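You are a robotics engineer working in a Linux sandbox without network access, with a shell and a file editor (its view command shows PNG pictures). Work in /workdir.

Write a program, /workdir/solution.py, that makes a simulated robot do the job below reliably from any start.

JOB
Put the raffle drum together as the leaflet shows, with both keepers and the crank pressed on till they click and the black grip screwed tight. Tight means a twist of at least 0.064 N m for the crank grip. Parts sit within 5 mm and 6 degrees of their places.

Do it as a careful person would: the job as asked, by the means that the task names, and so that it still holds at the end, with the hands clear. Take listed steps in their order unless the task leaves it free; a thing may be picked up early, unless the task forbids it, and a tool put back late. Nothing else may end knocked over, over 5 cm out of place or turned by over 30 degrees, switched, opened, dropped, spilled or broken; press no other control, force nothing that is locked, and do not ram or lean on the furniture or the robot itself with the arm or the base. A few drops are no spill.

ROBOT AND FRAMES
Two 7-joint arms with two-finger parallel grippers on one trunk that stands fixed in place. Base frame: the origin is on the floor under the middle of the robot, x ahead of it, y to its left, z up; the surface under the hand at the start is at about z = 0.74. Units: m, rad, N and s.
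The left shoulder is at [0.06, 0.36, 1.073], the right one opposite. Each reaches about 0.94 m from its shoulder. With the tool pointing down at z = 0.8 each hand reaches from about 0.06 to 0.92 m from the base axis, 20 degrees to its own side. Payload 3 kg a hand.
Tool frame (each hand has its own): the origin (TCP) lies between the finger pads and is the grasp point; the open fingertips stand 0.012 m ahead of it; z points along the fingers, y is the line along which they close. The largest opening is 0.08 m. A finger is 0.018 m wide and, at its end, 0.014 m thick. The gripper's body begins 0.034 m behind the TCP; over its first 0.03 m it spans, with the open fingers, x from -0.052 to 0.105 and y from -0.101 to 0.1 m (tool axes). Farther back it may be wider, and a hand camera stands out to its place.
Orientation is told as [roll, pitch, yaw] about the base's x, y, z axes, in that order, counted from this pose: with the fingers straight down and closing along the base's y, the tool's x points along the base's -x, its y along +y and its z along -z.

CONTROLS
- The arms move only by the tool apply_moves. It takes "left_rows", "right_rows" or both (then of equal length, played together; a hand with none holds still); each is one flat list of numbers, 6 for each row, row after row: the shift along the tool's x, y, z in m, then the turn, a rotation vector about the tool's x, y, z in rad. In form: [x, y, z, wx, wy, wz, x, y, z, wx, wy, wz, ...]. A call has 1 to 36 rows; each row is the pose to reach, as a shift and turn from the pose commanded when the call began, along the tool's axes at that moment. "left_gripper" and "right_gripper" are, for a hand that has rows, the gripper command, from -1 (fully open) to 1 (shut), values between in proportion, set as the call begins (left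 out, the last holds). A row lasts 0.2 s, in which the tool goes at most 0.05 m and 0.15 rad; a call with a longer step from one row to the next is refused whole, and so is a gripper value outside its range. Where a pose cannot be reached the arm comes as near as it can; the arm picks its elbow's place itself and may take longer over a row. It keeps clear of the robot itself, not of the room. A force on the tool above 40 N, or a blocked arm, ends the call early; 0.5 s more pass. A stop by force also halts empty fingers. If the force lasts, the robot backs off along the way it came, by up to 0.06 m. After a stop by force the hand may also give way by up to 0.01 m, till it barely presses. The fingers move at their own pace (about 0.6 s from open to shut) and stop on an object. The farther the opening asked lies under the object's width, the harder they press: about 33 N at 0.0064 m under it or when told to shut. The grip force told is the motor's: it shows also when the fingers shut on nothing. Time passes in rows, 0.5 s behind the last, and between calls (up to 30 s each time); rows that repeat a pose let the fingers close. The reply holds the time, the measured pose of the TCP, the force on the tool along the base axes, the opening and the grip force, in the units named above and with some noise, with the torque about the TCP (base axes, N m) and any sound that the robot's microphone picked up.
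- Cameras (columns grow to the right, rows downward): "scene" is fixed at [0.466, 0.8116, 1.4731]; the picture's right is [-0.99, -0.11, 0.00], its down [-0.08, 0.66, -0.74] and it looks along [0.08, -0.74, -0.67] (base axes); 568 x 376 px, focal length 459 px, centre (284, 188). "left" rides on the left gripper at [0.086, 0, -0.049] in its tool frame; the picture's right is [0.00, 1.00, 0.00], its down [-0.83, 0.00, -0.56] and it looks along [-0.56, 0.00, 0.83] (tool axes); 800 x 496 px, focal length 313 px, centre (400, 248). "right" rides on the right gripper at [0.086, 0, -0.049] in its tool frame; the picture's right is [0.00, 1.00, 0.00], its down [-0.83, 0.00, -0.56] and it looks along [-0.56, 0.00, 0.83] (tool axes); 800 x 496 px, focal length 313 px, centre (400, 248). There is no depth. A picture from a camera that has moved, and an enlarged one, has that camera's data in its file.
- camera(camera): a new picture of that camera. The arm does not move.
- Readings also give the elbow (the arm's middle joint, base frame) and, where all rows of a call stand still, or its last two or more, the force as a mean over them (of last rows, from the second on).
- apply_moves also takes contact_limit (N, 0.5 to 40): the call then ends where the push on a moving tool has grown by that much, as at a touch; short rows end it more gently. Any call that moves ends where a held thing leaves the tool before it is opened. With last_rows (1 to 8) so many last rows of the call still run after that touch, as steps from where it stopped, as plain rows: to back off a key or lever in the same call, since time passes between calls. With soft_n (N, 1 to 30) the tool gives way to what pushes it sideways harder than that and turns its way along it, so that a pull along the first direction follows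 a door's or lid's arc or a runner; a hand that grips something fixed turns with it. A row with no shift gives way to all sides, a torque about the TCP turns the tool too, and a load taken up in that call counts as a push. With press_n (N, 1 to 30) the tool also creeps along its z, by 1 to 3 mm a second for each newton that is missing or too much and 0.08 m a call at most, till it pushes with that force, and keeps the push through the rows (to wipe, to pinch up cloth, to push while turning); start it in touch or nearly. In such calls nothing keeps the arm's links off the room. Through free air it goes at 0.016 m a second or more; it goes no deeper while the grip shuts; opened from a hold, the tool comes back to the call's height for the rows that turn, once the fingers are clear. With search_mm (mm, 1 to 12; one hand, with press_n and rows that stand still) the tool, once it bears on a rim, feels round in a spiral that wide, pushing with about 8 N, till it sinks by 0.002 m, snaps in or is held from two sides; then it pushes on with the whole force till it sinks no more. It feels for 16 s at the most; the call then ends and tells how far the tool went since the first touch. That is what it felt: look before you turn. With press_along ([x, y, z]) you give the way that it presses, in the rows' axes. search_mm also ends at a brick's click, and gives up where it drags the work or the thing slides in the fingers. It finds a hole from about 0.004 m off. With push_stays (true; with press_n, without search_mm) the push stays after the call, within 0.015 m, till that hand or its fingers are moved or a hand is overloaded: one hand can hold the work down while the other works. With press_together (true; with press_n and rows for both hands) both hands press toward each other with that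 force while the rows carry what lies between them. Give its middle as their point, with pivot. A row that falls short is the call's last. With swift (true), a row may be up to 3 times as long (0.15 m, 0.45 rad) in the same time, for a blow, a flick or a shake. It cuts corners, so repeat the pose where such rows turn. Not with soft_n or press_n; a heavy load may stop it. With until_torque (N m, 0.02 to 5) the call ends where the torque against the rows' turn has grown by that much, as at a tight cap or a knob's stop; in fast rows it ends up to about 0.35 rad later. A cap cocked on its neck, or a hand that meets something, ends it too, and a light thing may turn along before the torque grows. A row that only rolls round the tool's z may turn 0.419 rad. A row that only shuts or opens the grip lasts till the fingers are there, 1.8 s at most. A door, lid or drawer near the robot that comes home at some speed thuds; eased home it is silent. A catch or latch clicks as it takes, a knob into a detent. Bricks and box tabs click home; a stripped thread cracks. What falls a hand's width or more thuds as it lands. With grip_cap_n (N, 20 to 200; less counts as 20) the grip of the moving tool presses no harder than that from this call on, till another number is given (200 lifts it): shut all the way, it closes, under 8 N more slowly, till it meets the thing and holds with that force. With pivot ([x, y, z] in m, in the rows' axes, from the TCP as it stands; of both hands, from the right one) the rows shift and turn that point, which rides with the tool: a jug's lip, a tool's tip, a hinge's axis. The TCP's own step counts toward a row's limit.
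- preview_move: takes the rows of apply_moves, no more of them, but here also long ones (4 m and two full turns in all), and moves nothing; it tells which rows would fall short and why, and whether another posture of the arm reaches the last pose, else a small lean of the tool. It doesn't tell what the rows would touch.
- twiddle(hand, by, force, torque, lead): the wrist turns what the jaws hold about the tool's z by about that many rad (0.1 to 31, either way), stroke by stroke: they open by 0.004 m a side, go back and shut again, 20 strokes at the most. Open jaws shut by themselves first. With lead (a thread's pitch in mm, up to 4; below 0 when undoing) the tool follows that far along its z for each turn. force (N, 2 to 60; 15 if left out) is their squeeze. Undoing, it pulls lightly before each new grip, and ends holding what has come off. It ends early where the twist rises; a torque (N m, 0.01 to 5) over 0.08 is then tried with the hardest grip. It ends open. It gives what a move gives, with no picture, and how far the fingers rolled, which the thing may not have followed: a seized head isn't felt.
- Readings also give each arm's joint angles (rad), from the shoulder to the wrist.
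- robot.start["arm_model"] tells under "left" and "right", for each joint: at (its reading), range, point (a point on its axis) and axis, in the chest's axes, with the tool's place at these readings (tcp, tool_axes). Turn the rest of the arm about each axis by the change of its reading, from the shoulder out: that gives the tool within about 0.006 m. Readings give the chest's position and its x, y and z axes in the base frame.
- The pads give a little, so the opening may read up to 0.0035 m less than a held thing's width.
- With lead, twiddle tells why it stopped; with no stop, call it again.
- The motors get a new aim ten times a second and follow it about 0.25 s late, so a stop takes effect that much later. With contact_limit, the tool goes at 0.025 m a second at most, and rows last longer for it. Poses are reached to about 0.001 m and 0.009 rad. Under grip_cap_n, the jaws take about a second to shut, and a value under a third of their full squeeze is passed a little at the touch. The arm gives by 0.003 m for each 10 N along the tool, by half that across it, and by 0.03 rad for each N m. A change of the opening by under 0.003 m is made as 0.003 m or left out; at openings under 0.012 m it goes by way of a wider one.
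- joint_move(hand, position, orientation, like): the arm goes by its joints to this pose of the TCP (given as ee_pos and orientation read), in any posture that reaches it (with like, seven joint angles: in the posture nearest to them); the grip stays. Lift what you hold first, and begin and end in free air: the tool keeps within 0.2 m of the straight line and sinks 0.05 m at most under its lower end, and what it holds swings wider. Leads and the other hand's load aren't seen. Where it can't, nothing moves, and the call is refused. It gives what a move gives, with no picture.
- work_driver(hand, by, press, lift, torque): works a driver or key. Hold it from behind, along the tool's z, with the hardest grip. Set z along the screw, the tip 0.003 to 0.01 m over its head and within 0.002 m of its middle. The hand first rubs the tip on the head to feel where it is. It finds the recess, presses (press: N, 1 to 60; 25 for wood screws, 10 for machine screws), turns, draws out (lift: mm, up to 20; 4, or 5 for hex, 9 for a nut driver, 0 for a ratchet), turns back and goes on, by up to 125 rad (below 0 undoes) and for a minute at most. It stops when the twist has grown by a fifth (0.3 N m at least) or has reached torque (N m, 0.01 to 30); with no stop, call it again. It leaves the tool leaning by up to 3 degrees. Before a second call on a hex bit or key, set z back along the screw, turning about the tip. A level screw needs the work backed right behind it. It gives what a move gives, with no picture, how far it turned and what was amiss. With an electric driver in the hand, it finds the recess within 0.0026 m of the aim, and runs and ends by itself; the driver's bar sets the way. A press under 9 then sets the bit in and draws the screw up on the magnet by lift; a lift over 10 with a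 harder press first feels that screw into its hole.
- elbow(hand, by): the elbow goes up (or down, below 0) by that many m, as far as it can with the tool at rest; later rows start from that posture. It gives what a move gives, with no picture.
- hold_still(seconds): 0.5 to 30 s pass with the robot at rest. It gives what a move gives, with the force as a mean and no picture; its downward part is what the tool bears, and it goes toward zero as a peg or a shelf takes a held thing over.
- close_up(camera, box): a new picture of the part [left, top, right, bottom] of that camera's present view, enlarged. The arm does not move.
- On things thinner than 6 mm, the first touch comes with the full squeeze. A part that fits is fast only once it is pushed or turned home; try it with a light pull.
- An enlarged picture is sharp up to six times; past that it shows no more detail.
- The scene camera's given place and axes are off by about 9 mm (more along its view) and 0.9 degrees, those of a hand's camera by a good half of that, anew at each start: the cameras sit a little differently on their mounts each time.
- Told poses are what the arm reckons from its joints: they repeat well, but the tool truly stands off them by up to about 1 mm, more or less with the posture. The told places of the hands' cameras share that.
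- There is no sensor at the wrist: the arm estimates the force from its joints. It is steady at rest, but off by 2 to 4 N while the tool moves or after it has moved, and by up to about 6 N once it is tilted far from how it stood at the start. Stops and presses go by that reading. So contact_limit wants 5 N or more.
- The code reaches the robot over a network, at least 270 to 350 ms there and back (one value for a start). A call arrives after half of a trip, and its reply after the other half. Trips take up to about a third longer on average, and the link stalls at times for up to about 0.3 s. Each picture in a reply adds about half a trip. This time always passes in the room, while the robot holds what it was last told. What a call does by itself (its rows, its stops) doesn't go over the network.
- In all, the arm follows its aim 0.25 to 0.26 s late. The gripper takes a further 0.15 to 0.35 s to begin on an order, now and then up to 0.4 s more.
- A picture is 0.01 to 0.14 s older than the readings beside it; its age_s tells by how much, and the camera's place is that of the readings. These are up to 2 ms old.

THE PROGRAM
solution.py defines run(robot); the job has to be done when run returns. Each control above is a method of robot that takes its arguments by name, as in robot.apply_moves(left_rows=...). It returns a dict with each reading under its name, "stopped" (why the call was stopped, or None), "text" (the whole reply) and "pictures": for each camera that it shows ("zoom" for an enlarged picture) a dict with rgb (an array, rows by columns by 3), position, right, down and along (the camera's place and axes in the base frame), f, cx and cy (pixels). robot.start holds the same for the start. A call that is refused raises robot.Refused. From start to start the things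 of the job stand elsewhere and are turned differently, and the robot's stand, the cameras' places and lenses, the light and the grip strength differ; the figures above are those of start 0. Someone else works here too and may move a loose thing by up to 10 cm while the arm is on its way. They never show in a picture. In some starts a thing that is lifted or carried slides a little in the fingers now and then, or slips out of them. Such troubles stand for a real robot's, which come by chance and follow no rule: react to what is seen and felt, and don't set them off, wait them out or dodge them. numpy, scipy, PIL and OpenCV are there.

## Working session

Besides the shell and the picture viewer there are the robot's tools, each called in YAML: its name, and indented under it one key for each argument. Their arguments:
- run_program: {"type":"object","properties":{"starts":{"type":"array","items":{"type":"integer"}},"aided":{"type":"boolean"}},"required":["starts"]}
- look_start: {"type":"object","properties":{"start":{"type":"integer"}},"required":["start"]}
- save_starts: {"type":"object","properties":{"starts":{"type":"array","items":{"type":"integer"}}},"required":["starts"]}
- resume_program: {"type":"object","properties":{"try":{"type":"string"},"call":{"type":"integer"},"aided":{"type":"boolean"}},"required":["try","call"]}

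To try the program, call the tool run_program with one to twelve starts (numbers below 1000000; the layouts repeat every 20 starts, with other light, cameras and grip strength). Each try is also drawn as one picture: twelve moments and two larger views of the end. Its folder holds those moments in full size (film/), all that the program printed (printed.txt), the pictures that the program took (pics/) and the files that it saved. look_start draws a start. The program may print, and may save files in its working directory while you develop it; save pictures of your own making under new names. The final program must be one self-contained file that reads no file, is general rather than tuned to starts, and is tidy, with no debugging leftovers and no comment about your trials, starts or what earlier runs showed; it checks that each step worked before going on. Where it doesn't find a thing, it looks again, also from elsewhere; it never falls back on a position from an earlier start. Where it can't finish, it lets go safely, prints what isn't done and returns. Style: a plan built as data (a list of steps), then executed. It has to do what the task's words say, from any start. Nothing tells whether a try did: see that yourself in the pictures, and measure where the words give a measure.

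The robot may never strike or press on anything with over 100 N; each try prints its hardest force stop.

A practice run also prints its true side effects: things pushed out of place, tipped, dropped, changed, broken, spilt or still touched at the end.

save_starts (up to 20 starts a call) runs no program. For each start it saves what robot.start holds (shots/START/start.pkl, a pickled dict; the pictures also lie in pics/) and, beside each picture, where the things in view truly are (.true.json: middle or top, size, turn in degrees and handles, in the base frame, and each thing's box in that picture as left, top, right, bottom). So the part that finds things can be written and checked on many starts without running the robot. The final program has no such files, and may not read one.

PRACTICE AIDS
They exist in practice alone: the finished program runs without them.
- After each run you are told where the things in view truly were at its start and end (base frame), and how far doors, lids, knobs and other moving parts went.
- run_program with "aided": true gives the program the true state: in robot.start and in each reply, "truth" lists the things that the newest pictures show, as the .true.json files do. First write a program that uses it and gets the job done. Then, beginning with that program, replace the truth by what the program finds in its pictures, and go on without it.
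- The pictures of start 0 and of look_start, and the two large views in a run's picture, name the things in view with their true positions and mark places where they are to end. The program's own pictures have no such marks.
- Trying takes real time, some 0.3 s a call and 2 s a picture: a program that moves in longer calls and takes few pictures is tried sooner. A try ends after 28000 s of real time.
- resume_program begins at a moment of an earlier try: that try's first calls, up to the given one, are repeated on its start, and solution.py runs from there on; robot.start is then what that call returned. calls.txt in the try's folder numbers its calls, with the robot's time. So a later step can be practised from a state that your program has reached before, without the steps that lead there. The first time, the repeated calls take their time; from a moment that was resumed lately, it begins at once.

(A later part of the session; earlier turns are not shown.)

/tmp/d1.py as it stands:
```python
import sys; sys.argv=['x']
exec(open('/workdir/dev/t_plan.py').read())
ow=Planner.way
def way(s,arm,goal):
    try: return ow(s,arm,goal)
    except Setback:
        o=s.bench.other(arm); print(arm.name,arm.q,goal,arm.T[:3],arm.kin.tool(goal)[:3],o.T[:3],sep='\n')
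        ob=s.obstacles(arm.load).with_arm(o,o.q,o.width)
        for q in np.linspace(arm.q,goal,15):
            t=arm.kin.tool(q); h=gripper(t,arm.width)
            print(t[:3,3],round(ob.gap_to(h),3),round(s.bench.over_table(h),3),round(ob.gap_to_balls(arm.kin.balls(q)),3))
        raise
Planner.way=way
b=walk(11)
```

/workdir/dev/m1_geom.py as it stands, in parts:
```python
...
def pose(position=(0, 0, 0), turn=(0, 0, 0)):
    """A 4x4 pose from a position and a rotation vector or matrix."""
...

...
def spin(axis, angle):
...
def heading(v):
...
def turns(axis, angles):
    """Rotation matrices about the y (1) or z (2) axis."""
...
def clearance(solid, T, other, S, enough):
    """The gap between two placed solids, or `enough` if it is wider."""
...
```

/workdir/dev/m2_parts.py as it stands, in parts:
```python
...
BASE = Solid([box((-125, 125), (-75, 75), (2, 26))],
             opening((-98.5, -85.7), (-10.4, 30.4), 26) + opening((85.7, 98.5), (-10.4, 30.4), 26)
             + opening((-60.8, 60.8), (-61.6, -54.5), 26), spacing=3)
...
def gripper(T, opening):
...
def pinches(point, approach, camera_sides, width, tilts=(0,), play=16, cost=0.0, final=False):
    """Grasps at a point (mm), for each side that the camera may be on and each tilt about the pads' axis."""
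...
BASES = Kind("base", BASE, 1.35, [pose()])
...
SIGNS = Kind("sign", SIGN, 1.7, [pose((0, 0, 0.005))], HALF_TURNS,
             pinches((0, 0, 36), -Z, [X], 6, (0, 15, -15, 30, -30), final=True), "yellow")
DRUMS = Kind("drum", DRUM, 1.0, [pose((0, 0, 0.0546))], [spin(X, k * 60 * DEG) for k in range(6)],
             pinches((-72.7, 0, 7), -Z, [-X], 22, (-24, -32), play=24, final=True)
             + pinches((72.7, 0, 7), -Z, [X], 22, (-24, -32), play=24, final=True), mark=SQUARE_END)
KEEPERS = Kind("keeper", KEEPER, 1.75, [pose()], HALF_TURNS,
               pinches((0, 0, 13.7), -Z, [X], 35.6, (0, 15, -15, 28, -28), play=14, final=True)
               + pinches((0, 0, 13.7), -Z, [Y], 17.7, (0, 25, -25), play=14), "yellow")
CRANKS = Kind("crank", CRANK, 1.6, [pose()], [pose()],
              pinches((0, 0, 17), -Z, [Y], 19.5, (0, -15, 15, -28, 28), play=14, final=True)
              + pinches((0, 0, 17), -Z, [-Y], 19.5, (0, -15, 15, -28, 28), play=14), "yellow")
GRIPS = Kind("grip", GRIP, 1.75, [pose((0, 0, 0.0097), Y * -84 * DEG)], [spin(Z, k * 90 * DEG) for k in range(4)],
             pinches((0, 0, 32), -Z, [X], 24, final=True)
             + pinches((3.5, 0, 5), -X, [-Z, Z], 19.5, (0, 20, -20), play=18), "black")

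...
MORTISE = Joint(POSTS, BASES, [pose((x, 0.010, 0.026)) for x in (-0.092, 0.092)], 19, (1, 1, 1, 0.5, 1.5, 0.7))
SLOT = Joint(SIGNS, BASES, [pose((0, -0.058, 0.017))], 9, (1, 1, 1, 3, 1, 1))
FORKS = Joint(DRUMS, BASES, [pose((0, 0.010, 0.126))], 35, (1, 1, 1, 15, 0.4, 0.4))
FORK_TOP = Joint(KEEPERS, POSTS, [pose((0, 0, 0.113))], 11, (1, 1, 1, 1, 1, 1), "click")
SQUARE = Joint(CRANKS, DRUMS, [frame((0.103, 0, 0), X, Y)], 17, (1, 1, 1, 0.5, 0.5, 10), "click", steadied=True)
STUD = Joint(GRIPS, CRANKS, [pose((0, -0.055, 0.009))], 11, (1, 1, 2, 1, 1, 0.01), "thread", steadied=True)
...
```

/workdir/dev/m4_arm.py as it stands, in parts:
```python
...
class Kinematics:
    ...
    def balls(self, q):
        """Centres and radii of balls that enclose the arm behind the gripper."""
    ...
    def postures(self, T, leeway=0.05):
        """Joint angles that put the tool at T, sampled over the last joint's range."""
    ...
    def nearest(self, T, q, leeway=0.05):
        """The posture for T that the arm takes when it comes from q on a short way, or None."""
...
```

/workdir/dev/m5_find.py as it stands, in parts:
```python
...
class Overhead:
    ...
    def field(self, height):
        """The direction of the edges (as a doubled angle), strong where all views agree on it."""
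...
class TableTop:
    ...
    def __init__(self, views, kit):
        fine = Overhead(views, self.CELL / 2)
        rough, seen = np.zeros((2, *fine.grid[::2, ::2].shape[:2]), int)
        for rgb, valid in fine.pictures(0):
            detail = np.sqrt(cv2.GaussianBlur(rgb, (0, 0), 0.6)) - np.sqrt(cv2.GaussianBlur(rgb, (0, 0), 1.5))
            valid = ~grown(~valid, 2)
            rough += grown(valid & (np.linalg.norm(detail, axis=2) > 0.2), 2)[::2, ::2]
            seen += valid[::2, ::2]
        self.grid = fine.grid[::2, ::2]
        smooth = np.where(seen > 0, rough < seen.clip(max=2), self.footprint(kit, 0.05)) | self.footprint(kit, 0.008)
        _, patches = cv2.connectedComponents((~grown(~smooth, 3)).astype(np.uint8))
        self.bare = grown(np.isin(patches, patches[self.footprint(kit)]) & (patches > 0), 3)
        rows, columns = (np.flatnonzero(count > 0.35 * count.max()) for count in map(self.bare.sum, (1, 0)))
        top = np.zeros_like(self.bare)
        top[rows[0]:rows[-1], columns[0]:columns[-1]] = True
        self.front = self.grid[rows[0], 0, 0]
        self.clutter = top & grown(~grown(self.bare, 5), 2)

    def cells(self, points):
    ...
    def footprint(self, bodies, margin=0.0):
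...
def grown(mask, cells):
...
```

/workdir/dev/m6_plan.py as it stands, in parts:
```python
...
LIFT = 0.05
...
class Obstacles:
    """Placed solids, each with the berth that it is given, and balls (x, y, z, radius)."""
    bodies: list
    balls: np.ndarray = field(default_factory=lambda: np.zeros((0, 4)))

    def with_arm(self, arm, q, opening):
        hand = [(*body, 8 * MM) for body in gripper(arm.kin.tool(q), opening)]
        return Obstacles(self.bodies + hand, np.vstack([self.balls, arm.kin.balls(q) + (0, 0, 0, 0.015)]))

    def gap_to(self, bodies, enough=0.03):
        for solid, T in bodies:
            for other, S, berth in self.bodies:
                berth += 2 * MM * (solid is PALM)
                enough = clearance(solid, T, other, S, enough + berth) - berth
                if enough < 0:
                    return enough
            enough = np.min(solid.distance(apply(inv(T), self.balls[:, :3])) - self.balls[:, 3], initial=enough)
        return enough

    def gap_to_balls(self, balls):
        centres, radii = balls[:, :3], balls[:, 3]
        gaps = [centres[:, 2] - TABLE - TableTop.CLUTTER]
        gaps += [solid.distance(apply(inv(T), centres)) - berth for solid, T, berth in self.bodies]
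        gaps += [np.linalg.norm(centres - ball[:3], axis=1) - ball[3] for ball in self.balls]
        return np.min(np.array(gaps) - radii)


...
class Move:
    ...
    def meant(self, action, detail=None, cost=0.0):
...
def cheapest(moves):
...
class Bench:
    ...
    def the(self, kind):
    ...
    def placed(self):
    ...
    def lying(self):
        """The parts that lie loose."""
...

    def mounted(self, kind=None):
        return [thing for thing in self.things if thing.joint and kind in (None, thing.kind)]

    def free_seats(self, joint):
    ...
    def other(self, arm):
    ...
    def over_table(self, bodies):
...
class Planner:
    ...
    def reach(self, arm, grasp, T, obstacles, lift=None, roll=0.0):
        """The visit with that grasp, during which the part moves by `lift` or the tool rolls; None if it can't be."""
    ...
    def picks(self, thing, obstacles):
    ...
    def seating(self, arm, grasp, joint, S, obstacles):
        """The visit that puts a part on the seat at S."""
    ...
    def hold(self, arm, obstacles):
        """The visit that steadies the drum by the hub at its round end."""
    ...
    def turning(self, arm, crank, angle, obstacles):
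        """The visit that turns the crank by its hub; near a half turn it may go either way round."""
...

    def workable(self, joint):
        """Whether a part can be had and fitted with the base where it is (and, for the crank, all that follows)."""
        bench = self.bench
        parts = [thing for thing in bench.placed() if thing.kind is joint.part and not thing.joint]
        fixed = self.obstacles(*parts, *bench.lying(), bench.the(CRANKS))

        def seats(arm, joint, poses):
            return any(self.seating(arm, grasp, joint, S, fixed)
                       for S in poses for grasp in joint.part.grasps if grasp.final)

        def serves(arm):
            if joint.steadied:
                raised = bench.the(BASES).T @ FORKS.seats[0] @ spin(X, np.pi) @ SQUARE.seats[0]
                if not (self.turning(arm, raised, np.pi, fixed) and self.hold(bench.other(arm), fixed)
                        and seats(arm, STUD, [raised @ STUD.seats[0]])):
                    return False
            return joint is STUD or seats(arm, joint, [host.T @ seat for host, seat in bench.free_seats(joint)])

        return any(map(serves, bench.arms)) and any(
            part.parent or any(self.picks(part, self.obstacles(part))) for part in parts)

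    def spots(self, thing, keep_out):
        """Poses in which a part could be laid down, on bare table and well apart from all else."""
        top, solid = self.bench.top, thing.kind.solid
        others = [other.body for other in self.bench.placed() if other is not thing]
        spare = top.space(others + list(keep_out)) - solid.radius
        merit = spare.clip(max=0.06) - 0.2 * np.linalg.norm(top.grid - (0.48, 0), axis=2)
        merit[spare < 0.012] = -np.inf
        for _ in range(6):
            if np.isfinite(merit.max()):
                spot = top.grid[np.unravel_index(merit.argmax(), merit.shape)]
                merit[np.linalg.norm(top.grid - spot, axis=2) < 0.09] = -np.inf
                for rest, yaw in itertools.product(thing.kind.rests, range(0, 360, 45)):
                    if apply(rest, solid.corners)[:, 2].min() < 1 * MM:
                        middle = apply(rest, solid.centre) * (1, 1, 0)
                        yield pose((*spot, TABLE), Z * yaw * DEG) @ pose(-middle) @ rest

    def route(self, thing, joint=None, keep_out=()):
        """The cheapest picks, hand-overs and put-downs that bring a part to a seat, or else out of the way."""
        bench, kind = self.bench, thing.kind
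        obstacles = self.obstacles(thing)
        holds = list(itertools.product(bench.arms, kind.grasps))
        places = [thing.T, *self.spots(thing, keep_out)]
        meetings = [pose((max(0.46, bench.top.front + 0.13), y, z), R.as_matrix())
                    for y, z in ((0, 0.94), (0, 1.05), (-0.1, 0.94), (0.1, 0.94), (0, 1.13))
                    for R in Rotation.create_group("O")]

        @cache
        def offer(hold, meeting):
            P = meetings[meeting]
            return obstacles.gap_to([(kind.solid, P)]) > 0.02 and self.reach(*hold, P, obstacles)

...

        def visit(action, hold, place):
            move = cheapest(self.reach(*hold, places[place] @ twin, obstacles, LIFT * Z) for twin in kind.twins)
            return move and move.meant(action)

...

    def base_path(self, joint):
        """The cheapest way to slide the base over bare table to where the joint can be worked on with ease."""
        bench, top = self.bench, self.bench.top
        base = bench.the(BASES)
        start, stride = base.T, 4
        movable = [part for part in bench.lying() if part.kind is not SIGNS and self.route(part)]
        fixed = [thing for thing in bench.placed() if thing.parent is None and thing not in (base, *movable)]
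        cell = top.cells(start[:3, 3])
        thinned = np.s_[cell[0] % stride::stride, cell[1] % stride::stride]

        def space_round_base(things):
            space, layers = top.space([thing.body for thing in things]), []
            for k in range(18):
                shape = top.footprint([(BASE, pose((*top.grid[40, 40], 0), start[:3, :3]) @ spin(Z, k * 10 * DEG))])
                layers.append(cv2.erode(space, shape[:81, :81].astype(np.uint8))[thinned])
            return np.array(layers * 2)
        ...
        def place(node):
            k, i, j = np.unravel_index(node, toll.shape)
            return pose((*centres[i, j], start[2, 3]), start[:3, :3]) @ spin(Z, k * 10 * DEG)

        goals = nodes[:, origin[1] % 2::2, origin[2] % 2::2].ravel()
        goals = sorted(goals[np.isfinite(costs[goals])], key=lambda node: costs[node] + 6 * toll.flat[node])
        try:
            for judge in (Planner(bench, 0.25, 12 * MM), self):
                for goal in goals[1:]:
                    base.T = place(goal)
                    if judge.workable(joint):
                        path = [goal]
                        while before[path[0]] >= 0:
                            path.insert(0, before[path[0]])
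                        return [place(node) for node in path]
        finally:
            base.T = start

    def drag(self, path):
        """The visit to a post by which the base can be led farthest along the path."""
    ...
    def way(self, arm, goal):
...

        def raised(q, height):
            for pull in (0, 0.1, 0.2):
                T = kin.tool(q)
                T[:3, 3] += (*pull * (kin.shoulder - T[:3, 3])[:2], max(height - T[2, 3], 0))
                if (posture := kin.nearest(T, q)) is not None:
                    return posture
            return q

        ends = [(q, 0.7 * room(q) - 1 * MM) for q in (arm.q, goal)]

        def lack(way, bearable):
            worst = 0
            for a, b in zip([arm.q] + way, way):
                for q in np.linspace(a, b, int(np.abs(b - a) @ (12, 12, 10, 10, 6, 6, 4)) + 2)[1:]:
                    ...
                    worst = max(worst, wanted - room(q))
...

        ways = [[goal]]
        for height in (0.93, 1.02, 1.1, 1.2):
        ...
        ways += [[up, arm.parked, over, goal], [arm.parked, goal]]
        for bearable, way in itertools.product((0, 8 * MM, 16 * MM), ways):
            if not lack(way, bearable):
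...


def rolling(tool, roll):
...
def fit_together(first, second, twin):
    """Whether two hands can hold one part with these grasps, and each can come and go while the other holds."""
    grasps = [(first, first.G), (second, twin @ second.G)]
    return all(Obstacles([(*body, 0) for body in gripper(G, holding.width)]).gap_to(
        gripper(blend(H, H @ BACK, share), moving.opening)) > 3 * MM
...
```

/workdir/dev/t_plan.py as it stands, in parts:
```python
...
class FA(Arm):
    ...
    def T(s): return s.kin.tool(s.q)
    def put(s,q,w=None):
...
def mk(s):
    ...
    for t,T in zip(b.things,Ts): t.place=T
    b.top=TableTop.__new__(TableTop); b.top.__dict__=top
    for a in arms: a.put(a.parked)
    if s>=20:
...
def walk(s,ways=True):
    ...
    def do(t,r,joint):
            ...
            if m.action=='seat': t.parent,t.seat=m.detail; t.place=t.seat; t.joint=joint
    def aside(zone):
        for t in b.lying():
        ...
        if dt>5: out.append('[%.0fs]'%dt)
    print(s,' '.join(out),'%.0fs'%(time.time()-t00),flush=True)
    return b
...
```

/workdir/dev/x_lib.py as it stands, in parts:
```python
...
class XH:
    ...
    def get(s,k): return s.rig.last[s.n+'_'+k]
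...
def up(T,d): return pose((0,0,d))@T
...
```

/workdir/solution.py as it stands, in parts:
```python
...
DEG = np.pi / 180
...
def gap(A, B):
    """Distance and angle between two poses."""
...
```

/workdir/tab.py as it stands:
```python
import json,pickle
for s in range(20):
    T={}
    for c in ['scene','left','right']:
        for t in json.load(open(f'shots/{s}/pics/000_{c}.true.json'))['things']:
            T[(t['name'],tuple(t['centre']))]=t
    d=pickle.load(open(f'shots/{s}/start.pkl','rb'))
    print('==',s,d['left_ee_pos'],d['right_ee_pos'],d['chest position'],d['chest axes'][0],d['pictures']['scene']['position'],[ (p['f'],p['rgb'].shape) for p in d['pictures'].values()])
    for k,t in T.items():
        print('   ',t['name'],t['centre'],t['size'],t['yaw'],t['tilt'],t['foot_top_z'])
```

View /workdir/pics/a.png

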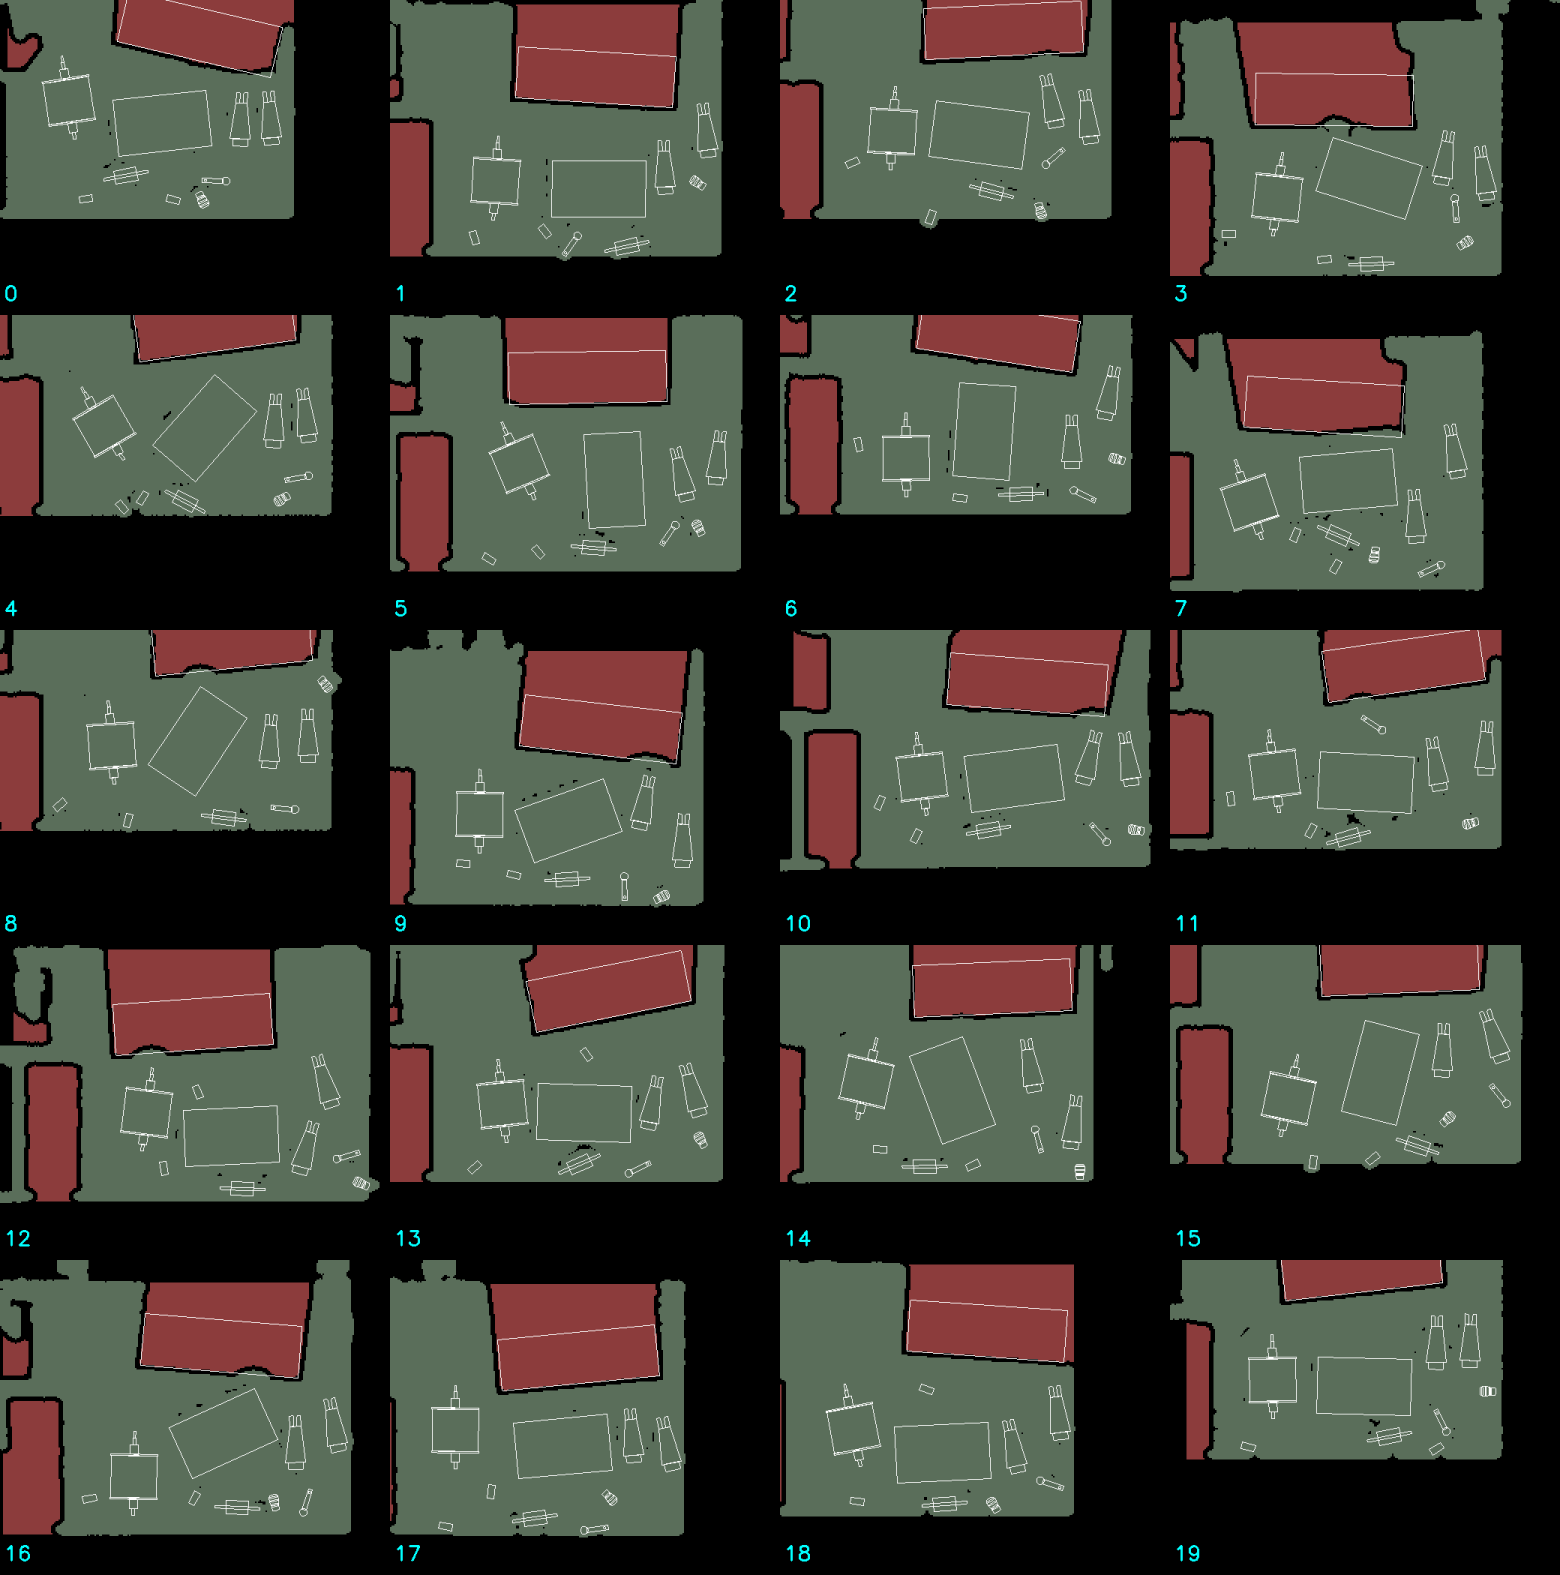

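```bash
cd /workdir && export OMP_NUM_THREADS=1 OPENBLAS_NUM_THREADS=1 && cat > /tmp/d4.py <<'EOF'
import sys; A=sys.argv[1:]; sys.argv=['x']
exec(open('/workdir/dev/t_plan.py').read())
b=mk(8); t=b.the(GRIPS); print(t.T)
a=b.arms[1]
for z in (5,):
 for g in pinches((3.5, 0, z), -X, [-Z, Z], 19.5, (0, 20, -20,30,-30,40,-40,50,-50), play=18):
    tool=t.T@g.G; h=gripper(tool,g.opening)
    print(tool[:3,2],[len(a.kin.postures(T,l)) for T in (tool,tool@BACK,pose(LIFT*Z)@tool) for l in (0.1,0.03)],round(b.over_table(h),4),[(o.kind.name,round(min(clearance(*x,*o.body,0.03) for x in h),4)) for o in b.things if o is not t and min(clearance(*x,*o.body,0.03) for x in h)<0.02])
EOF
python3 /tmp/d4.py; python3 tab.py 2>/dev/null | grep -A14 '== 8' | grep -E 'grip|leaf'
```

```text
[[ 0.082 -0.623 -0.778  0.891]
 [ 0.065  0.782 -0.62  -0.275]
 [ 0.995 -0.     0.105  0.75 ]
 [ 0.     0.     0.     1.   ]]
[-0.082 -0.065 -0.995] [0, 0, 0, 0, 0, 0] 0.0017 [('leaflet', np.float64(-0.0002))]
[ 0.189  0.151 -0.97 ] [0, 2, 13, 18, 5, 11] 0.0013 [('leaflet', np.float64(0.0145))]
[-0.343 -0.273 -0.899] [0, 0, 0, 0, 0, 0] -0.0063 [('leaflet', np.float64(-0.0005))]
[ 0.318  0.253 -0.914] [7, 22, 35, 48, 14, 32] 0.0012 []
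[-0.46  -0.366 -0.809] [0, 0, 0, 0, 0, 0] -0.0251 [('leaflet', np.float64(-0.0009))]
[ 0.437  0.349 -0.829] [24, 37, 52, 66, 33, 47] 0.0014 [('post', np.float64(0.0145))]
[-0.563 -0.448 -0.695] [0, 0, 0, 0, 0, 0] -0.0433 [('leaflet', np.float64(-0.0063))]
[ 0.543  0.433 -0.719] [41, 55, 88, 112, 52, 71] 0.0017 [('post', np.float64(0.0097))]
[-0.648 -0.517 -0.559] [0, 0, 0, 0, 0, 0] -0.0605 [('leaflet', np.float64(-0.0048))]
[-0.082 -0.065 -0.995] [0, 0, 0, 0, 0, 0] 0.0017 []
[-0.343 -0.273 -0.899] [0, 0, 0, 0, 0, 0] 0.0012 [('leaflet', np.float64(0.002))]
[ 0.189  0.151 -0.97 ] [0, 21, 48, 55, 37, 42] 0.0013 []
[-0.46  -0.366 -0.809] [0, 0, 0, 0, 0, 0] 0.001 [('leaflet', np.float64(-0.001))]
[ 0.318  0.253 -0.914] [44, 54, 76, 84, 58, 65] 0.0012 []
[-0.563 -0.448 -0.695] [0, 0, 0, 0, 0, 0] -0.0117 [('leaflet', np.float64(-0.0063))]
[ 0.437  0.349 -0.829] [67, 78, 107, 118, 80, 93] 0.0006 [('post', np.float64(0.0145))]
[-0.648 -0.517 -0.559] [0, 0, 0, 0, 0, 0] -0.0243 [('leaflet', np.float64(-0.0048))]
[ 0.543  0.433 -0.719] [99, 117, 164, 177, 115, 132] -0.0177 [('post', np.float64(0.0097))]
    crank grip [0.882, -0.293, 0.752] [0.025, 0.025, 0.04] 39.0 84 [0.738, 0.767]
```

```bash
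cd /workdir && export OMP_NUM_THREADS=1 OPENBLAS_NUM_THREADS=1 && python3 - <<'EOF'
def sub(p,a,b):
    s=open(p).read(); assert s.count(a)==1,(p,a,s.count(a)); open(p,'w').write(s.replace(a,b))
p='dev/m2_parts.py'
sub(p,"""             pinches((0, 0, 36), -Z, [X], 6, (0, 15, -15, 30, -30), final=True), "yellow")""",
"""             pinches((0, 0, 36), -Z, [X], 6, (0, 15, -15, 30, -30), final=True)
             + pinches((30, 0, 34), -Z, [X], 6, (0, -20), cost=1, final=True)
             + pinches((-30, 0, 34), -Z, [X], 6, (0, 20), cost=1, final=True), "yellow")""")
sub(p,"19.5, (0, 20, -20), play=18)","19.5, (0, 20, -20, 32, -32), play=18)")
p='dev/m5_find.py'
sub(p,"self.bare = grown(np.isin(patches, patches[self.footprint(kit)]) & (patches > 0), 3)",
"self.bare = ~grown(~grown(np.isin(patches, patches[self.footprint(kit)]) & (patches > 0), 7), 4)")
p='dev/m6_plan.py'
sub(p,"""    def with_arm(self, arm, q, opening):""","""    def with_bodies(self, bodies):
        return Obstacles(self.bodies + [(*body, 0) for body in bodies], self.balls)

    def with_arm(self, arm, q, opening):""")
sub(p,"""    bodies: list
""","""    bodies: list = field(default_factory=list)
""")
sub(p,"""            move = cheapest(self.reach(*hold, places[place] @ twin, obstacles, LIFT * Z) for twin in kind.twins)
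""","""            around = obstacles.with_bodies(keep_out if place else ())
            move = cheapest(self.reach(*hold, places[place] @ twin, around, LIFT * Z) for twin in kind.twins)
""")
sub(p,"""    return all(Obstacles([(*body, 0) for body in gripper(G, holding.width)]).gap_to(""","""    return all(Obstacles().with_bodies(gripper(G, holding.width)).gap_to(""")
s=open(p).read()
a=s.index("    def workable(self, joint):"); b=s.index("    def spots(self, thing")
s=s[:a]+'''    def workable(self, joint):
        """Whether a seat is within reach with the base where it is (and, for the crank, all that follows)."""
        bench = self.bench
        fixed = self.obstacles(*bench.spare(joint.part), *bench.lying(), bench.the(CRANKS))

        def seats(arm, joint, poses):
            return any(self.seating(arm, grasp, joint, S, fixed)
                       for S in poses for grasp in joint.part.grasps if grasp.final)

        def serves(arm):
            if joint.steadied:
                raised = bench.the(BASES).T @ FORKS.seats[0] @ spin(X, np.pi) @ SQUARE.seats[0]
                if not (self.turning(arm, raised, np.pi, fixed) and self.hold(bench.other(arm), fixed)
                        and seats(arm, STUD, [raised @ STUD.seats[0]])):
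                    return False
            return joint is STUD or seats(arm, joint, [host.T @ seat for host, seat in bench.free_seats(joint)])

        return any(map(serves, bench.arms))

    def shut_in(self, part, bodies):
        """Whether these bodies would make a lying part hard to pick up."""
        obstacles = self.obstacles(*self.bench.lying())
        now, then = (cheapest(self.picks(part, around)) for around in (obstacles, obstacles.with_bodies(bodies)))
        return now is not None and (then is None or then.cost > now.cost + 1.5)

    def fitting(self, joint):
        """A part for the joint, if possible the one nearest to the base, and its route; None if there is none."""
        base = self.bench.the(BASES)
        for part in sorted(self.bench.spare(joint.part), key=lambda part: (not part.parent, gap(part.T, base.T)[0])):
            if moves := self.route(part, joint):
                return part, moves

    def ready(self, joint):
        """Whether the joint can be made without moving the base."""
        if joint is STUD:
            grip = self.bench.the(GRIPS)
            return self.workable(joint) and bool(grip.parent or any(self.picks(grip, self.obstacles(grip))))
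        return self.workable(joint) and bool(self.fitting(joint))

'''+s[b:]
a=s.index("    def base_path(self, joint):"); b=s.index("        cell = top.cells(start[:3, 3])")
s=s[:a]+'''    def base_path(self, joint, movable):
        """The cheapest way to slide the base over bare table to where the joint can be made with ease."""
        bench, top = self.bench, self.bench.top
        base = bench.the(BASES)
        start, stride = base.T, 4
        fixed = [thing for thing in bench.placed() if thing.parent is None and thing not in (base, *movable)]
'''+s[b:]
s=s.replace("""                for goal in goals[1:]:
                    base.T = place(goal)
                    if judge.workable(joint):
""","""                for goal in goals[1:600]:
                    base.T = place(goal)
                    if judge.workable(joint) and (joint.part is not SIGNS or self.ready(joint)):
""")
s=s.replace('''    def mounted(self, kind=None):''','''    def spare(self, kind):
        return [thing for thing in self.placed() if thing.kind is kind and not thing.joint]

    def mounted(self, kind=None):''')
a=s.index("        def raised(q, height):"); b=s.index("        ends = [(q, 0.7")
s=s[:a]+'''        def escapes(q):
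            """Postures with the tool raised, drawn back or drawn to the arm's own side."""
            T = kin.tool(q)
            rises = [max(height - T[2, 3], 0) * Z for height in (0.93, 1.03, 1.15)]
            inward = 0.15 * (kin.shoulder - T[:3, 3]) * (1, 1, 0)
            shifts = rises + [rises[1] + inward, rises[2] + inward, -0.1 * T[:3, 2], 0.25 * arm.side * Y]
            postures = (kin.nearest(pose(shift) @ T, q) for shift in shifts if shift.any())
            return [[]] + [[posture] for posture in postures if posture is not None]

'''+s[b:]
a=s.index("        ways = [[goal]]"); b=s.index("        for bearable, way in")
s=s[:a]+'''        ways = [sum(legs, []) for legs in itertools.product(escapes(arm.q), ([], [arm.parked]), escapes(goal), [[goal]])]
        ways.sort(key=lambda way: np.sum(np.linalg.norm(np.diff([arm.q] + way, axis=0), axis=1) + 0.3))
'''+s[b:]
open(p,'w').write(s)

p='dev/t_plan.py'; s=open(p).read()
a=s.index("    def aside(zone):"); b=s.index("    print(s,' '.join(out)")
s=s[:a]+'''    def blockers(zone): return [t for t in b.lying() if Obstacles().with_bodies(zone).gap_to([t.body])<0.012]
    def aside(ts,zone):
        for t in ts:
            r=P.route(t,None,zone); out.append('ASIDE '+t.kind.name)
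            if not r: out.append('FAIL'); continue
            do(t,r,None)
    ghost=[(j.part.solid,base.T@S) for j in (MORTISE,SLOT,FORKS) for S in j.seats]
    aside([t for t in b.lying() if t.kind in (KEEPERS,CRANKS,GRIPS) and P.shut_in(t,ghost)],ghost)
    for joint in (MORTISE,MORTISE,SLOT,FORKS,FORK_TOP,FORK_TOP,SQUARE,STUD):
        t0=time.time(); out.append('|'+joint.part.name)
        for _ in range(4):
            if P.ready(joint): break
            movable=[t for t in b.lying() if t.kind is not SIGNS]
            while (path:=P.base_path(joint,movable)):
                zone=[(BASE,T) for T in path[1:]]
                stuck=[t for t in blockers(zone) if t in movable and not P.route(t,None,zone)]
                if not stuck: break
                movable=[t for t in movable if t not in stuck]
            if not path: out.append('FAIL NOPATH'); break
            out.append('SHIFT %s>%s n%d'%(*['(%.2f,%.2f,%.0f)'%(*T[:2,3],heading(T[:3,0])/DEG) for T in (path[0],path[-1])],len(path)-1))
            aside([t for t in blockers(zone) if t in movable],zone)
            m=P.drag(path)
            if not m: out.append('FAIL NODRAG'); break
            out.append('drag%s%d'%(m.arm.name[0],len(m.detail[1]))); base.T=m.detail[1][-1]
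            for a in b.arms: a.put(a.parked)
        if joint is STUD:
            c=b.the(CRANKS); m=cheapest(P.turning(a,c.T,np.pi,P.obstacles(c,*b.lying())) for a in b.arms)
            if not m: out.append('FAIL NOTURN'); break
            out.append('turn(%.1f)'%m.cost)
            zone=[x for T in rolling(c.T@m.grasp.G,-m.detail) for x in gripper(T,0.03)]; aside(blockers(zone),zone)
            d=b.the(DRUMS); d.place=d.place@spin(X,np.pi)
        x=P.fitting(joint); dt=time.time()-t0
        if not x: out.append('FAIL'); break
        do(*x,joint)
        if dt>5: out.append('[%.0fs]'%dt)
    if os.environ.get('BRIEF'):
        out=[o for o in out if o[0].isupper() or o[0] in '|[' or o[:3]=='put' or float((o.split('(')+['0)'])[1][:-1])>2]
'''+s[b:]
s=s.replace("b.top.__dict__=top","b.top.__dict__=top; b.top.bare=~grown(~grown(b.top.bare,4),4)")
open(p,'w').write(s)
EOF
export BRIEF=1; (timeout 500 python3 dev/t_plan.py `seq 0 9` > /tmp/a.txt 2>&1 &) ; timeout 500 python3 dev/t_plan.py `seq 10 19` > /tmp/b.txt 2>&1; sleep 20; cat /tmp/a.txt /tmp/b.txt
```

```text
0 |post |post |sign |drum |keeper |keeper |crank |grip 10s
1 |post pick:L18(2.4) |post |sign |drum |keeper |keeper |crank put:L5(0.5) |grip hand:R0(2.3) NOWAY 15s
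2 |post |post |sign |drum |keeper |keeper |crank put:R2(1.0) |grip hand:L0(2.2) 16s
3 |post NOWAY |post NOWAY |sign |drum |keeper |keeper |crank |grip 16s
4 |post |post |sign |drum |keeper |keeper seat:L1(2.2) |crank SHIFT (0.72,0.03,-41)>(0.72,0.03,-81) n4 |grip 9s
5 |post |post |sign SHIFT (0.58,-0.02,3)>(0.61,-0.02,3) n2 |drum |keeper |keeper |crank SHIFT (0.61,-0.02,3)>(0.55,-0.02,63) n6 SHIFT (0.55,-0.02,63)>(0.55,-0.02,73) n1 SHIFT (0.55,-0.02,73)>(0.55,-0.02,83) n1 SHIFT (0.55,-0.02,83)>(0.55,-0.02,93) n1 FAIL 16s
6 |post |post |sign |drum |keeper |keeper |crank SHIFT (0.71,0.04,-4)>(0.68,0.04,-74) n7 |grip put:R1(0.3) 12s
7 |post NOWAY |post NOWAY |sign SHIFT (0.58,0.10,95)>(0.55,0.07,65) n3 |drum |keeper |keeper |crank SHIFT (0.55,0.07,65)>(0.55,0.04,75) n2 |grip put:L6(0.5) hand:L0(2.3) NOWAY 27s
8 |post |post |sign |drum |keeper |keeper seat:L1(2.1) |crank SHIFT (0.72,0.05,-34)>(0.69,0.05,-74) n4 |grip put:R10(1.5) 10s
9 |post NOWAY |post NOWAY |sign |drum |keeper |keeper |crank SHIFT (0.51,0.10,-70)>(0.51,0.10,-80) n1 |grip 17s
10 |post NOWAY |post NOWAY |sign |drum |keeper |keeper |crank |grip put:R1(0.9) 18s
11 ASIDE crank put:L0(0.6) |post |post |sign |drum |keeper |keeper |crank |grip 13s
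12 ASIDE keeper put:R2(1.3) |post |post |sign |drum |keeper |keeper |crank |grip put:R1(0.5) hand:R0(3.8) 14s
13 ASIDE keeper put:L5(1.0) |post pick:R11(2.1) hand:L0(2.1) |post NOWAY |sign |drum |keeper put:L5(0.7) |keeper |crank |grip 15s
14 |post NOWAY |post NOWAY |sign |drum |keeper |keeper |crank SHIFT (0.63,0.12,21)>(0.60,0.12,61) n4 |grip hand:L0(2.2) 17s
15 |post |post |sign |drum |keeper |keeper |crank SHIFT (0.68,0.02,165)>(0.68,0.02,135) n3 put:R0(1.4) |grip hand:L0(2.2) 17s
16 |post NOWAY |post NOWAY |sign |drum |keeper |keeper |crank SHIFT (0.56,-0.02,-65)>(0.56,-0.02,-85) n2 |grip 26s
17 |post NOWAY |post NOWAY |sign |drum |keeper |keeper |crank |grip put:L6(0.5) 20s
18 |post |post |sign |drum |keeper |keeper |crank |grip 15s
19 |post |post |sign |drum |keeper |keeper |crank |grip put:R1(1.3) 12s
```

```bash
cd /workdir && export OMP_NUM_THREADS=1 OPENBLAS_NUM_THREADS=1 && sed -i 's/^b=walk(11)/b=walk(3)/' /tmp/d1.py; BRIEF=1 python3 /tmp/d1.py | head -30
```

```text
right
[ 0.561  0.15   0.669  2.623 -1.925  1.519 -0.408]
[-0.24  -0.735 -0.163  2.601 -0.114  1.271 -0.328]
[[ 0.    -0.     1.     0.382]
 [ 0.    -1.    -0.     0.   ]
 [ 1.     0.    -0.     0.975]]
[[-1.   -0.    0.    0.36]
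 [-0.    1.    0.   -0.5 ]
 [-0.    0.   -1.    1.12]]
[[-1.     0.    -0.     0.46 ]
 [ 0.     1.     0.    -0.   ]
 [ 0.     0.    -1.     1.054]]
[0.382 0.    0.975] 0.03 0.182 0.078
[ 0.422 -0.059  0.99 ] -0.004 0.197 0.042
[ 0.45  -0.12   1.004] -0.011 0.212 -0.004
[ 0.465 -0.18   1.017] -0.008 0.226 -0.029
[ 0.47  -0.237  1.029] -0.005 0.241 -0.028
[ 0.467 -0.289  1.038] 0.03 0.255 -0.019
[ 0.457 -0.334  1.045] 0.03 0.263 -0.016
[ 0.444 -0.373  1.051] 0.03 0.27 -0.005
[ 0.428 -0.404  1.057] 0.03 0.279 0.038
[ 0.412 -0.429  1.062] 0.03 0.291 0.084
[ 0.397 -0.449  1.068] 0.03 0.3 0.109
[ 0.385 -0.464  1.076] 0.03 0.31 0.136
[ 0.375 -0.477  1.087] 0.03 0.325 0.165
[ 0.367 -0.489  1.102] 0.03 0.344 0.189
[ 0.36 -0.5   1.12] 0.03 0.369 0.21
right
[ 0.561  0.15   0.669  2.623 -1.925  1.519 -0.408]
[-0.24  -0.735 -0.163  2.601 -0.114  1.271 -0.328]
```

```bash
cd /workdir && export OMP_NUM_THREADS=1 OPENBLAS_NUM_THREADS=1 && cat > dev/ed.py <<'EOF'
def sub(p,a,b):
    p='/workdir/dev/'+p if '/' not in p else p
    s=open(p).read(); assert s.count(a)==1,(p,a,s.count(a)); open(p,'w').write(s.replace(a,b))
def cut(p,a,b,new):
    p='/workdir/dev/'+p if '/' not in p else p
    s=open(p).read(); assert s.count(a)==1,(p,a,s.count(a)); i=s.index(a); j=s.index(b,i+1) if b else len(s); open(p,'w').write(s[:i]+new+s[j:])
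EOF
python3 - <<'EOF'
exec(open('/workdir/dev/ed.py').read())
p='m6_plan.py'
cut(p,"        meetings = [pose(","        def visit(action",'''        meetings = [[pose((max(0.46, bench.top.front + 0.13), y, z), turns(2, yaw * DEG) @ R)
                     for yaw in (0, 45) for R in Rotation.create_group("O").as_matrix()]
                    for y, z in ((0, 0.94), (0, 1.05), (-0.12, 0.96), (0.12, 0.96), (0, 1.13))]

        @cache
        def offers(hold, meeting):
            moves = (self.reach(*hold, P, obstacles) for P in meetings[meeting]
                     if obstacles.gap_to([(kind.solid, P)]) > 0.02)
            return list(filter(None, moves))

        def passes(mover, stayer):
            """Whether one arm can come and go while the other stays."""
            crowd = Obstacles().with_arm(stayer.arm, stayer.at, stayer.grasp.width)
            return all(crowd.gap_to_balls(mover.arm.kin.balls(q)) > 0
                       for q in (mover.at, *np.linspace(mover.back, mover.arm.parked, 10)))

        def hand_over(giver, taker):
            twins = [twin for twin in kind.twins if fit_together(giver[1], taker[1], twin)]
            for meeting in range(len(meetings) if twins else 0):
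                pairs = [(given, self.reach(*taker, given.T @ twin, obstacles))
                         for given in offers(giver, meeting) for twin in twins]
                if move := cheapest(taken.meant("hand over", given, given.cost + 0.4 * meeting) for given, taken in pairs
                                    if taken and passes(taken, given) and passes(given, taken)):
                    return move

''')
cut(p,"    def shut_in(self","    def fitting(",'''    def in_the_way(self, bodies):
        """The lying parts that these bodies would touch or make hard to pick up."""
        now, zone = self.obstacles(*self.bench.lying()), Obstacles().with_bodies(bodies)

        def shut_in(part):
            easy, hard = (cheapest(self.picks(part, around)) for around in (now, now.with_bodies(bodies)))
            return easy is not None and (hard is None or hard.cost > easy.cost + 1.5)

        return [part for part in self.bench.lying()
                if part.kind is not SIGNS and (zone.gap_to([part.body]) < 0.012 or shut_in(part))]

''')
p='t_plan.py'
sub(p,"    def blockers(zone): return [t for t in b.lying() if Obstacles().with_bodies(zone).gap_to([t.body])<0.012]\n","    blockers=P.in_the_way\n")
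sub(p,"[t for t in b.lying() if t.kind in (KEEPERS,CRANKS,GRIPS) and P.shut_in(t,ghost)]","[t for t in blockers(ghost) if t.kind is not POSTS]")
sub(p,"for j in (MORTISE,SLOT,FORKS) for S in j.seats]","for j in (MORTISE,SLOT,FORKS) for S in j.seats]")
sub(p,"zone=[(BASE,T) for T in path[1:]]","zone=[(BASE,T) for T in path[1:]]+[(j.part.solid,path[-1]@S) for j in (MORTISE,SLOT,FORKS) for S in j.seats]")
EOF
cat > dev/pl.sh <<'EOF'
#!/bin/bash
export OMP_NUM_THREADS=1 OPENBLAS_NUM_THREADS=1 BRIEF=1; cd /workdir
echo "$@" | xargs -n 1 -P 2 timeout 200 python3 dev/t_plan.py 2>&1 | sort -n | sed 's/|post/|P/g;s/|sign/|S/;s/|drum/|D/;s/|keeper/|K/g;s/|crank/|C/;s/|grip/|G/'
EOF
chmod +x dev/pl.sh; dev/pl.sh `seq 0 19`
```

```text
0 |P |P |S |D |K |K |C |G 11s
1 |P pick:L18(2.4) |P |S |D |K |K |C put:L5(0.5) |G ASIDE grip put:L1(1.4) hand:R0(2.8) NOWAY 18s
2 |P |P |S |D |K |K |C put:R2(1.0) |G 13s
3 |P |P |S |D |K |K |C |G ASIDE grip put:L1(0.6) 12s
4 |P |P |S |D |K |K seat:L1(2.2) |C SHIFT (0.72,0.03,-41)>(0.72,0.03,-81) n4 |G 11s
5 |P |P |S SHIFT (0.58,-0.02,3)>(0.61,-0.02,3) n2 [7s] |D |K |K |C SHIFT (0.61,-0.02,3)>(0.55,-0.02,63) n6 ASIDE crank put:L0(0.5) |G 23s
6 |P |P |S |D |K |K |C SHIFT (0.71,0.04,-4)>(0.68,0.04,-74) n7 |G put:R1(0.3) 16s
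7 |P |P |S SHIFT (0.58,0.10,95)>(0.55,0.07,65) n3 [6s] |D |K |K |C SHIFT (0.55,0.07,65)>(0.55,0.04,75) n2 |G put:L6(0.5) 30s
8 |P |P |S |D |K |K seat:L1(2.1) |C SHIFT (0.72,0.05,-34)>(0.69,0.05,-74) n4 |G put:R10(1.5) 12s
9 |P |P |S |D |K |K |C SHIFT (0.51,0.10,-70)>(0.51,0.10,-80) n1 |G 15s
10 |P |P |S |D |K |K |C |G put:R1(0.9) 14s
11 ASIDE crank put:L0(0.6) |P |P |S |D |K |K |C |G 12s
12 ASIDE keeper put:R2(1.3) |P |P |S |D |K |K |C |G put:R1(0.5) 16s
13 ASIDE keeper put:L5(1.0) |P pick:R11(2.1) |P |S |D |K put:L5(0.7) |K |C |G 15s
14 |P |P |S |D |K |K |C SHIFT (0.63,0.12,21)>(0.60,0.12,61) n4 |G 15s
15 |P |P |S |D |K |K |C SHIFT (0.68,0.02,165)>(0.68,0.02,135) n3 put:R0(1.4) |G 16s
16 |P |P |S |D |K |K |C SHIFT (0.56,-0.02,-65)>(0.56,-0.02,-85) n2 |G 24s
17 |P |P |S |D |K |K |C |G ASIDE grip put:L6(0.5) 14s
18 |P |P |S |D |K |K |C |G 15s
19 |P |P |S |D |K |K |C |G put:R1(1.3) 12s
```

```bash
cd /workdir && ls runs/018*/ runs/018*/pics runs/015*/pics | head -50; grep -h -i "heard" runs/01[2-5]*/log.txt | cut -c1-400 | head; cat runs/018*/log.txt | cut -c1-600; cat dev/x12.py; df -h /workdir | tail -1
```

```text
runs/015_start1/pics:
245_left.json
245_left.png
253_zoom.json
253_zoom.png
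254_right.json
254_right.png
268_zoom.json
268_zoom.png

runs/018_start1/:
calls.txt
film
film.png
log.txt
pics
printed.txt
solution.py
t0.pkl
t0.png

runs/018_start1/pics:
342_zoom.json
342_zoom.png
259.4 right line [ -1.68  -0.18 -11.35   3.38   2.89  -4.21] F [-4.4, -1.4, 25.9] w 0.0355  ['heard: snap']
282.5 left line [ -1.4   0.1 -10.3  -1.   -0.    1.2] F [-6.5, 1.5, 20.2] w 0.0  ['heard: snap']
dict_keys(['stopped', 'text', 'clock', 'left_ee_pos', 'left_orientation', 'left_ft_force', 'left_torque', 'left_width', 'left_finger_force', 'left_joint angles', 'left_elbow', 'right_ee_pos', 'right_orientation', 'right_ft_force', 'right_torque', 'right_width', 'right_finger_force', 'right_joint angles', 'right_elbow', "left joints allow a turn about the tool's z of", 'chest position', 'chest axes
355.9 right line [ 0.28  1.27 -7.08  0.23 -1.63  0.1 ] F [-0.9, -18.1, 10.3] w 0.019  ['heard: snap']
458.8 right line [ 0.52  0.09 -2.2  -2.   -0.   -0.  ] F [1.2, 0.0, 3.6] w 0.0235  
     1.937 [0.15, -0.01, 0.24] [1.6, -2.7, -0.1] [0.535, -0.091, 0.894] {'name': 'crank grip', 'centre': [0.541, -0.112, 0.921], 'size': [0.025, 0.025, 0.04], 'yaw': 180.0, 'tilt': 89, 'foot_top_z': [0.905, 0.937]} [ 541.1 -124.3  921.2]
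499.1 right tw  F [2.0, -1.6, 2.9] w 0.0379  ['fingers rolled: 7.994', 'strokes: 4']
     0.513 [0.02, 0.04, -0.12] [-0.6, -0.7, 0.0] [0.534, -0.091, 0.892] {'name': 'crank grip', 'centre': [0.54, -0.111, 0.92], 'size': [0.025, 0.025, 0.04], 'yaw': 0.0, 'tilt': 90, 'foot_top_z': [0.904, 0.936]} [ 539.8 -121.6  921.8]
536.6 right tw  F [2.1, -0.4, 4.1] w 0.0377 the twist at the wrist rose to the torque asked for ['fingers rolled: 6.213', 'strokes: 4', 'stopped: the twist at the wrist rose to the torque asked for']
     -0.389 [-0.05, 0.14, -0.03] [0.3, -0.9, 0.9] [0.533, -0.091, 0.892] {'name': 'crank grip', 'centre': [0.539, -0.11, 0.92], 'size': [0.025, 0.025, 0.04], 'yaw': 0.0, 'tilt': 90, 'foot_top_z': [0.903, 0.937]} [ 538.5 -119.4  921.7]
clock: 536.6
left_ee_pos: [0.527, 0.0957, 0.875]
left_orientation: [0.0, -0.379, -1.572]
left_ft_force: [0.3, -0.9, 0.9]
left_mean force: [0.35, -0.74, 1.01]
left_torque: [0.1, 0.06, -0.03]
left_width: 0.0216
left_finger_force: 30.7
left_joint angles: [0.539, 0.258, -0.049, 2.332, 0.789, 0.497, -1.772]
left_elbow: [0.1999, 0.2809, 1.357]
right_ee_pos: [0.5385, -0.1194, 0.9217]
right_orientation: [1.522, 0.745, -0.01]
right_ft_force: [2.1, -0.4, 4.1]
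right_mean force: [2.0, -0.4, 3.89]
right_torque: [-0.05, 0.14, -0.03]
right_width: 0.0377
right_finger_force: 0.0
right_joint angles: [-0.323, 0.485, 0.419, 2.26, 1.503, 1.353, -0.389]
right_elbow: [0.2741, -0.396, 1.3171]
chest position: [-0.0001, 0.0001, 1.073]
chest axes: [[1.0, 0.0, 0.0], [0.0, 1.0, 0.0], [0.0, 0.0, 1.0]]
fingers rolled: 6.213
strokes: 4
stopped: the twist at the wrist rose to the torque asked for
549.0 right tw  F [3.5, -2.2, 3.8] w 0.0377 the twist at the wrist rose to the torque asked for ['fingers rolled: 0.035', 'strokes: 2', 'stopped: the twist at the wrist rose to the torque asked for']
     -0.33 [-0.04, 0.12, 0.17] [0.3, -0.5, 0.8] [0.534, -0.091, 0.892] {'name': 'crank grip', 'centre': [0.539, -0.11, 0.92], 'size': [0.025, 0.025, 0.04], 'yaw': 0.0, 'tilt': 90, 'foot_top_z': [0.903, 0.937]} [ 538.2 -119.4  921.6]
def run(robot):
    g,L,R=rig1(robot)
    for t in (0.13,0.16,0.2,0.25,0.3,0.4,0.5,0.7):
        r=R.note('tw %s'%t,robot.twiddle(hand='right',by=1.5,force=30,torque=t,lead=1))
        if 'crack' in r['text']: break
    log(list(r.keys())[-8:])
    B=pose((0.518,0.022,0.74),Z*-90*DEG); G=frame((0,0,0.018),-Z,Y); D=B@pose((0,0.010,0.126)); ON=frame((0.1025,0,0),X,Y)
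    C=D@spin(X,168*DEG)@ON
    R.cmd=R.T; R.line(R.cmd@pose((0,0,-0.04))); R.line(R.cmd@spin(Z,-2.6-R.q[6])); R.line(C@G@pose((0,0,-0.06)))
    v=R.view('e0'); C=told(R,v,lf('crank',CRANK,C,[v],[.002,.002,.002,.01,.01,.05]))
    R.line(C@G,step=0.01); R.jaws(0); L.jaws(0.04); L.line(L.cmd@pose((0,0,-0.08)))
    for a in (90,0): R.line(pose(C[:3,3],(D@spin(X,a*DEG)@ON)[:3,:3])@G)
    R.jaws(0.035); R.line(R.cmd@pose((0,0,-0.06))); robot.hold_still(seconds=5); R.view('e1'); R.line(up(R.cmd,0.15)); g.tlog('drum crank'); g.tlog('ticket drum')
/dev/vda        252G  2.6G   79G   4% /
```

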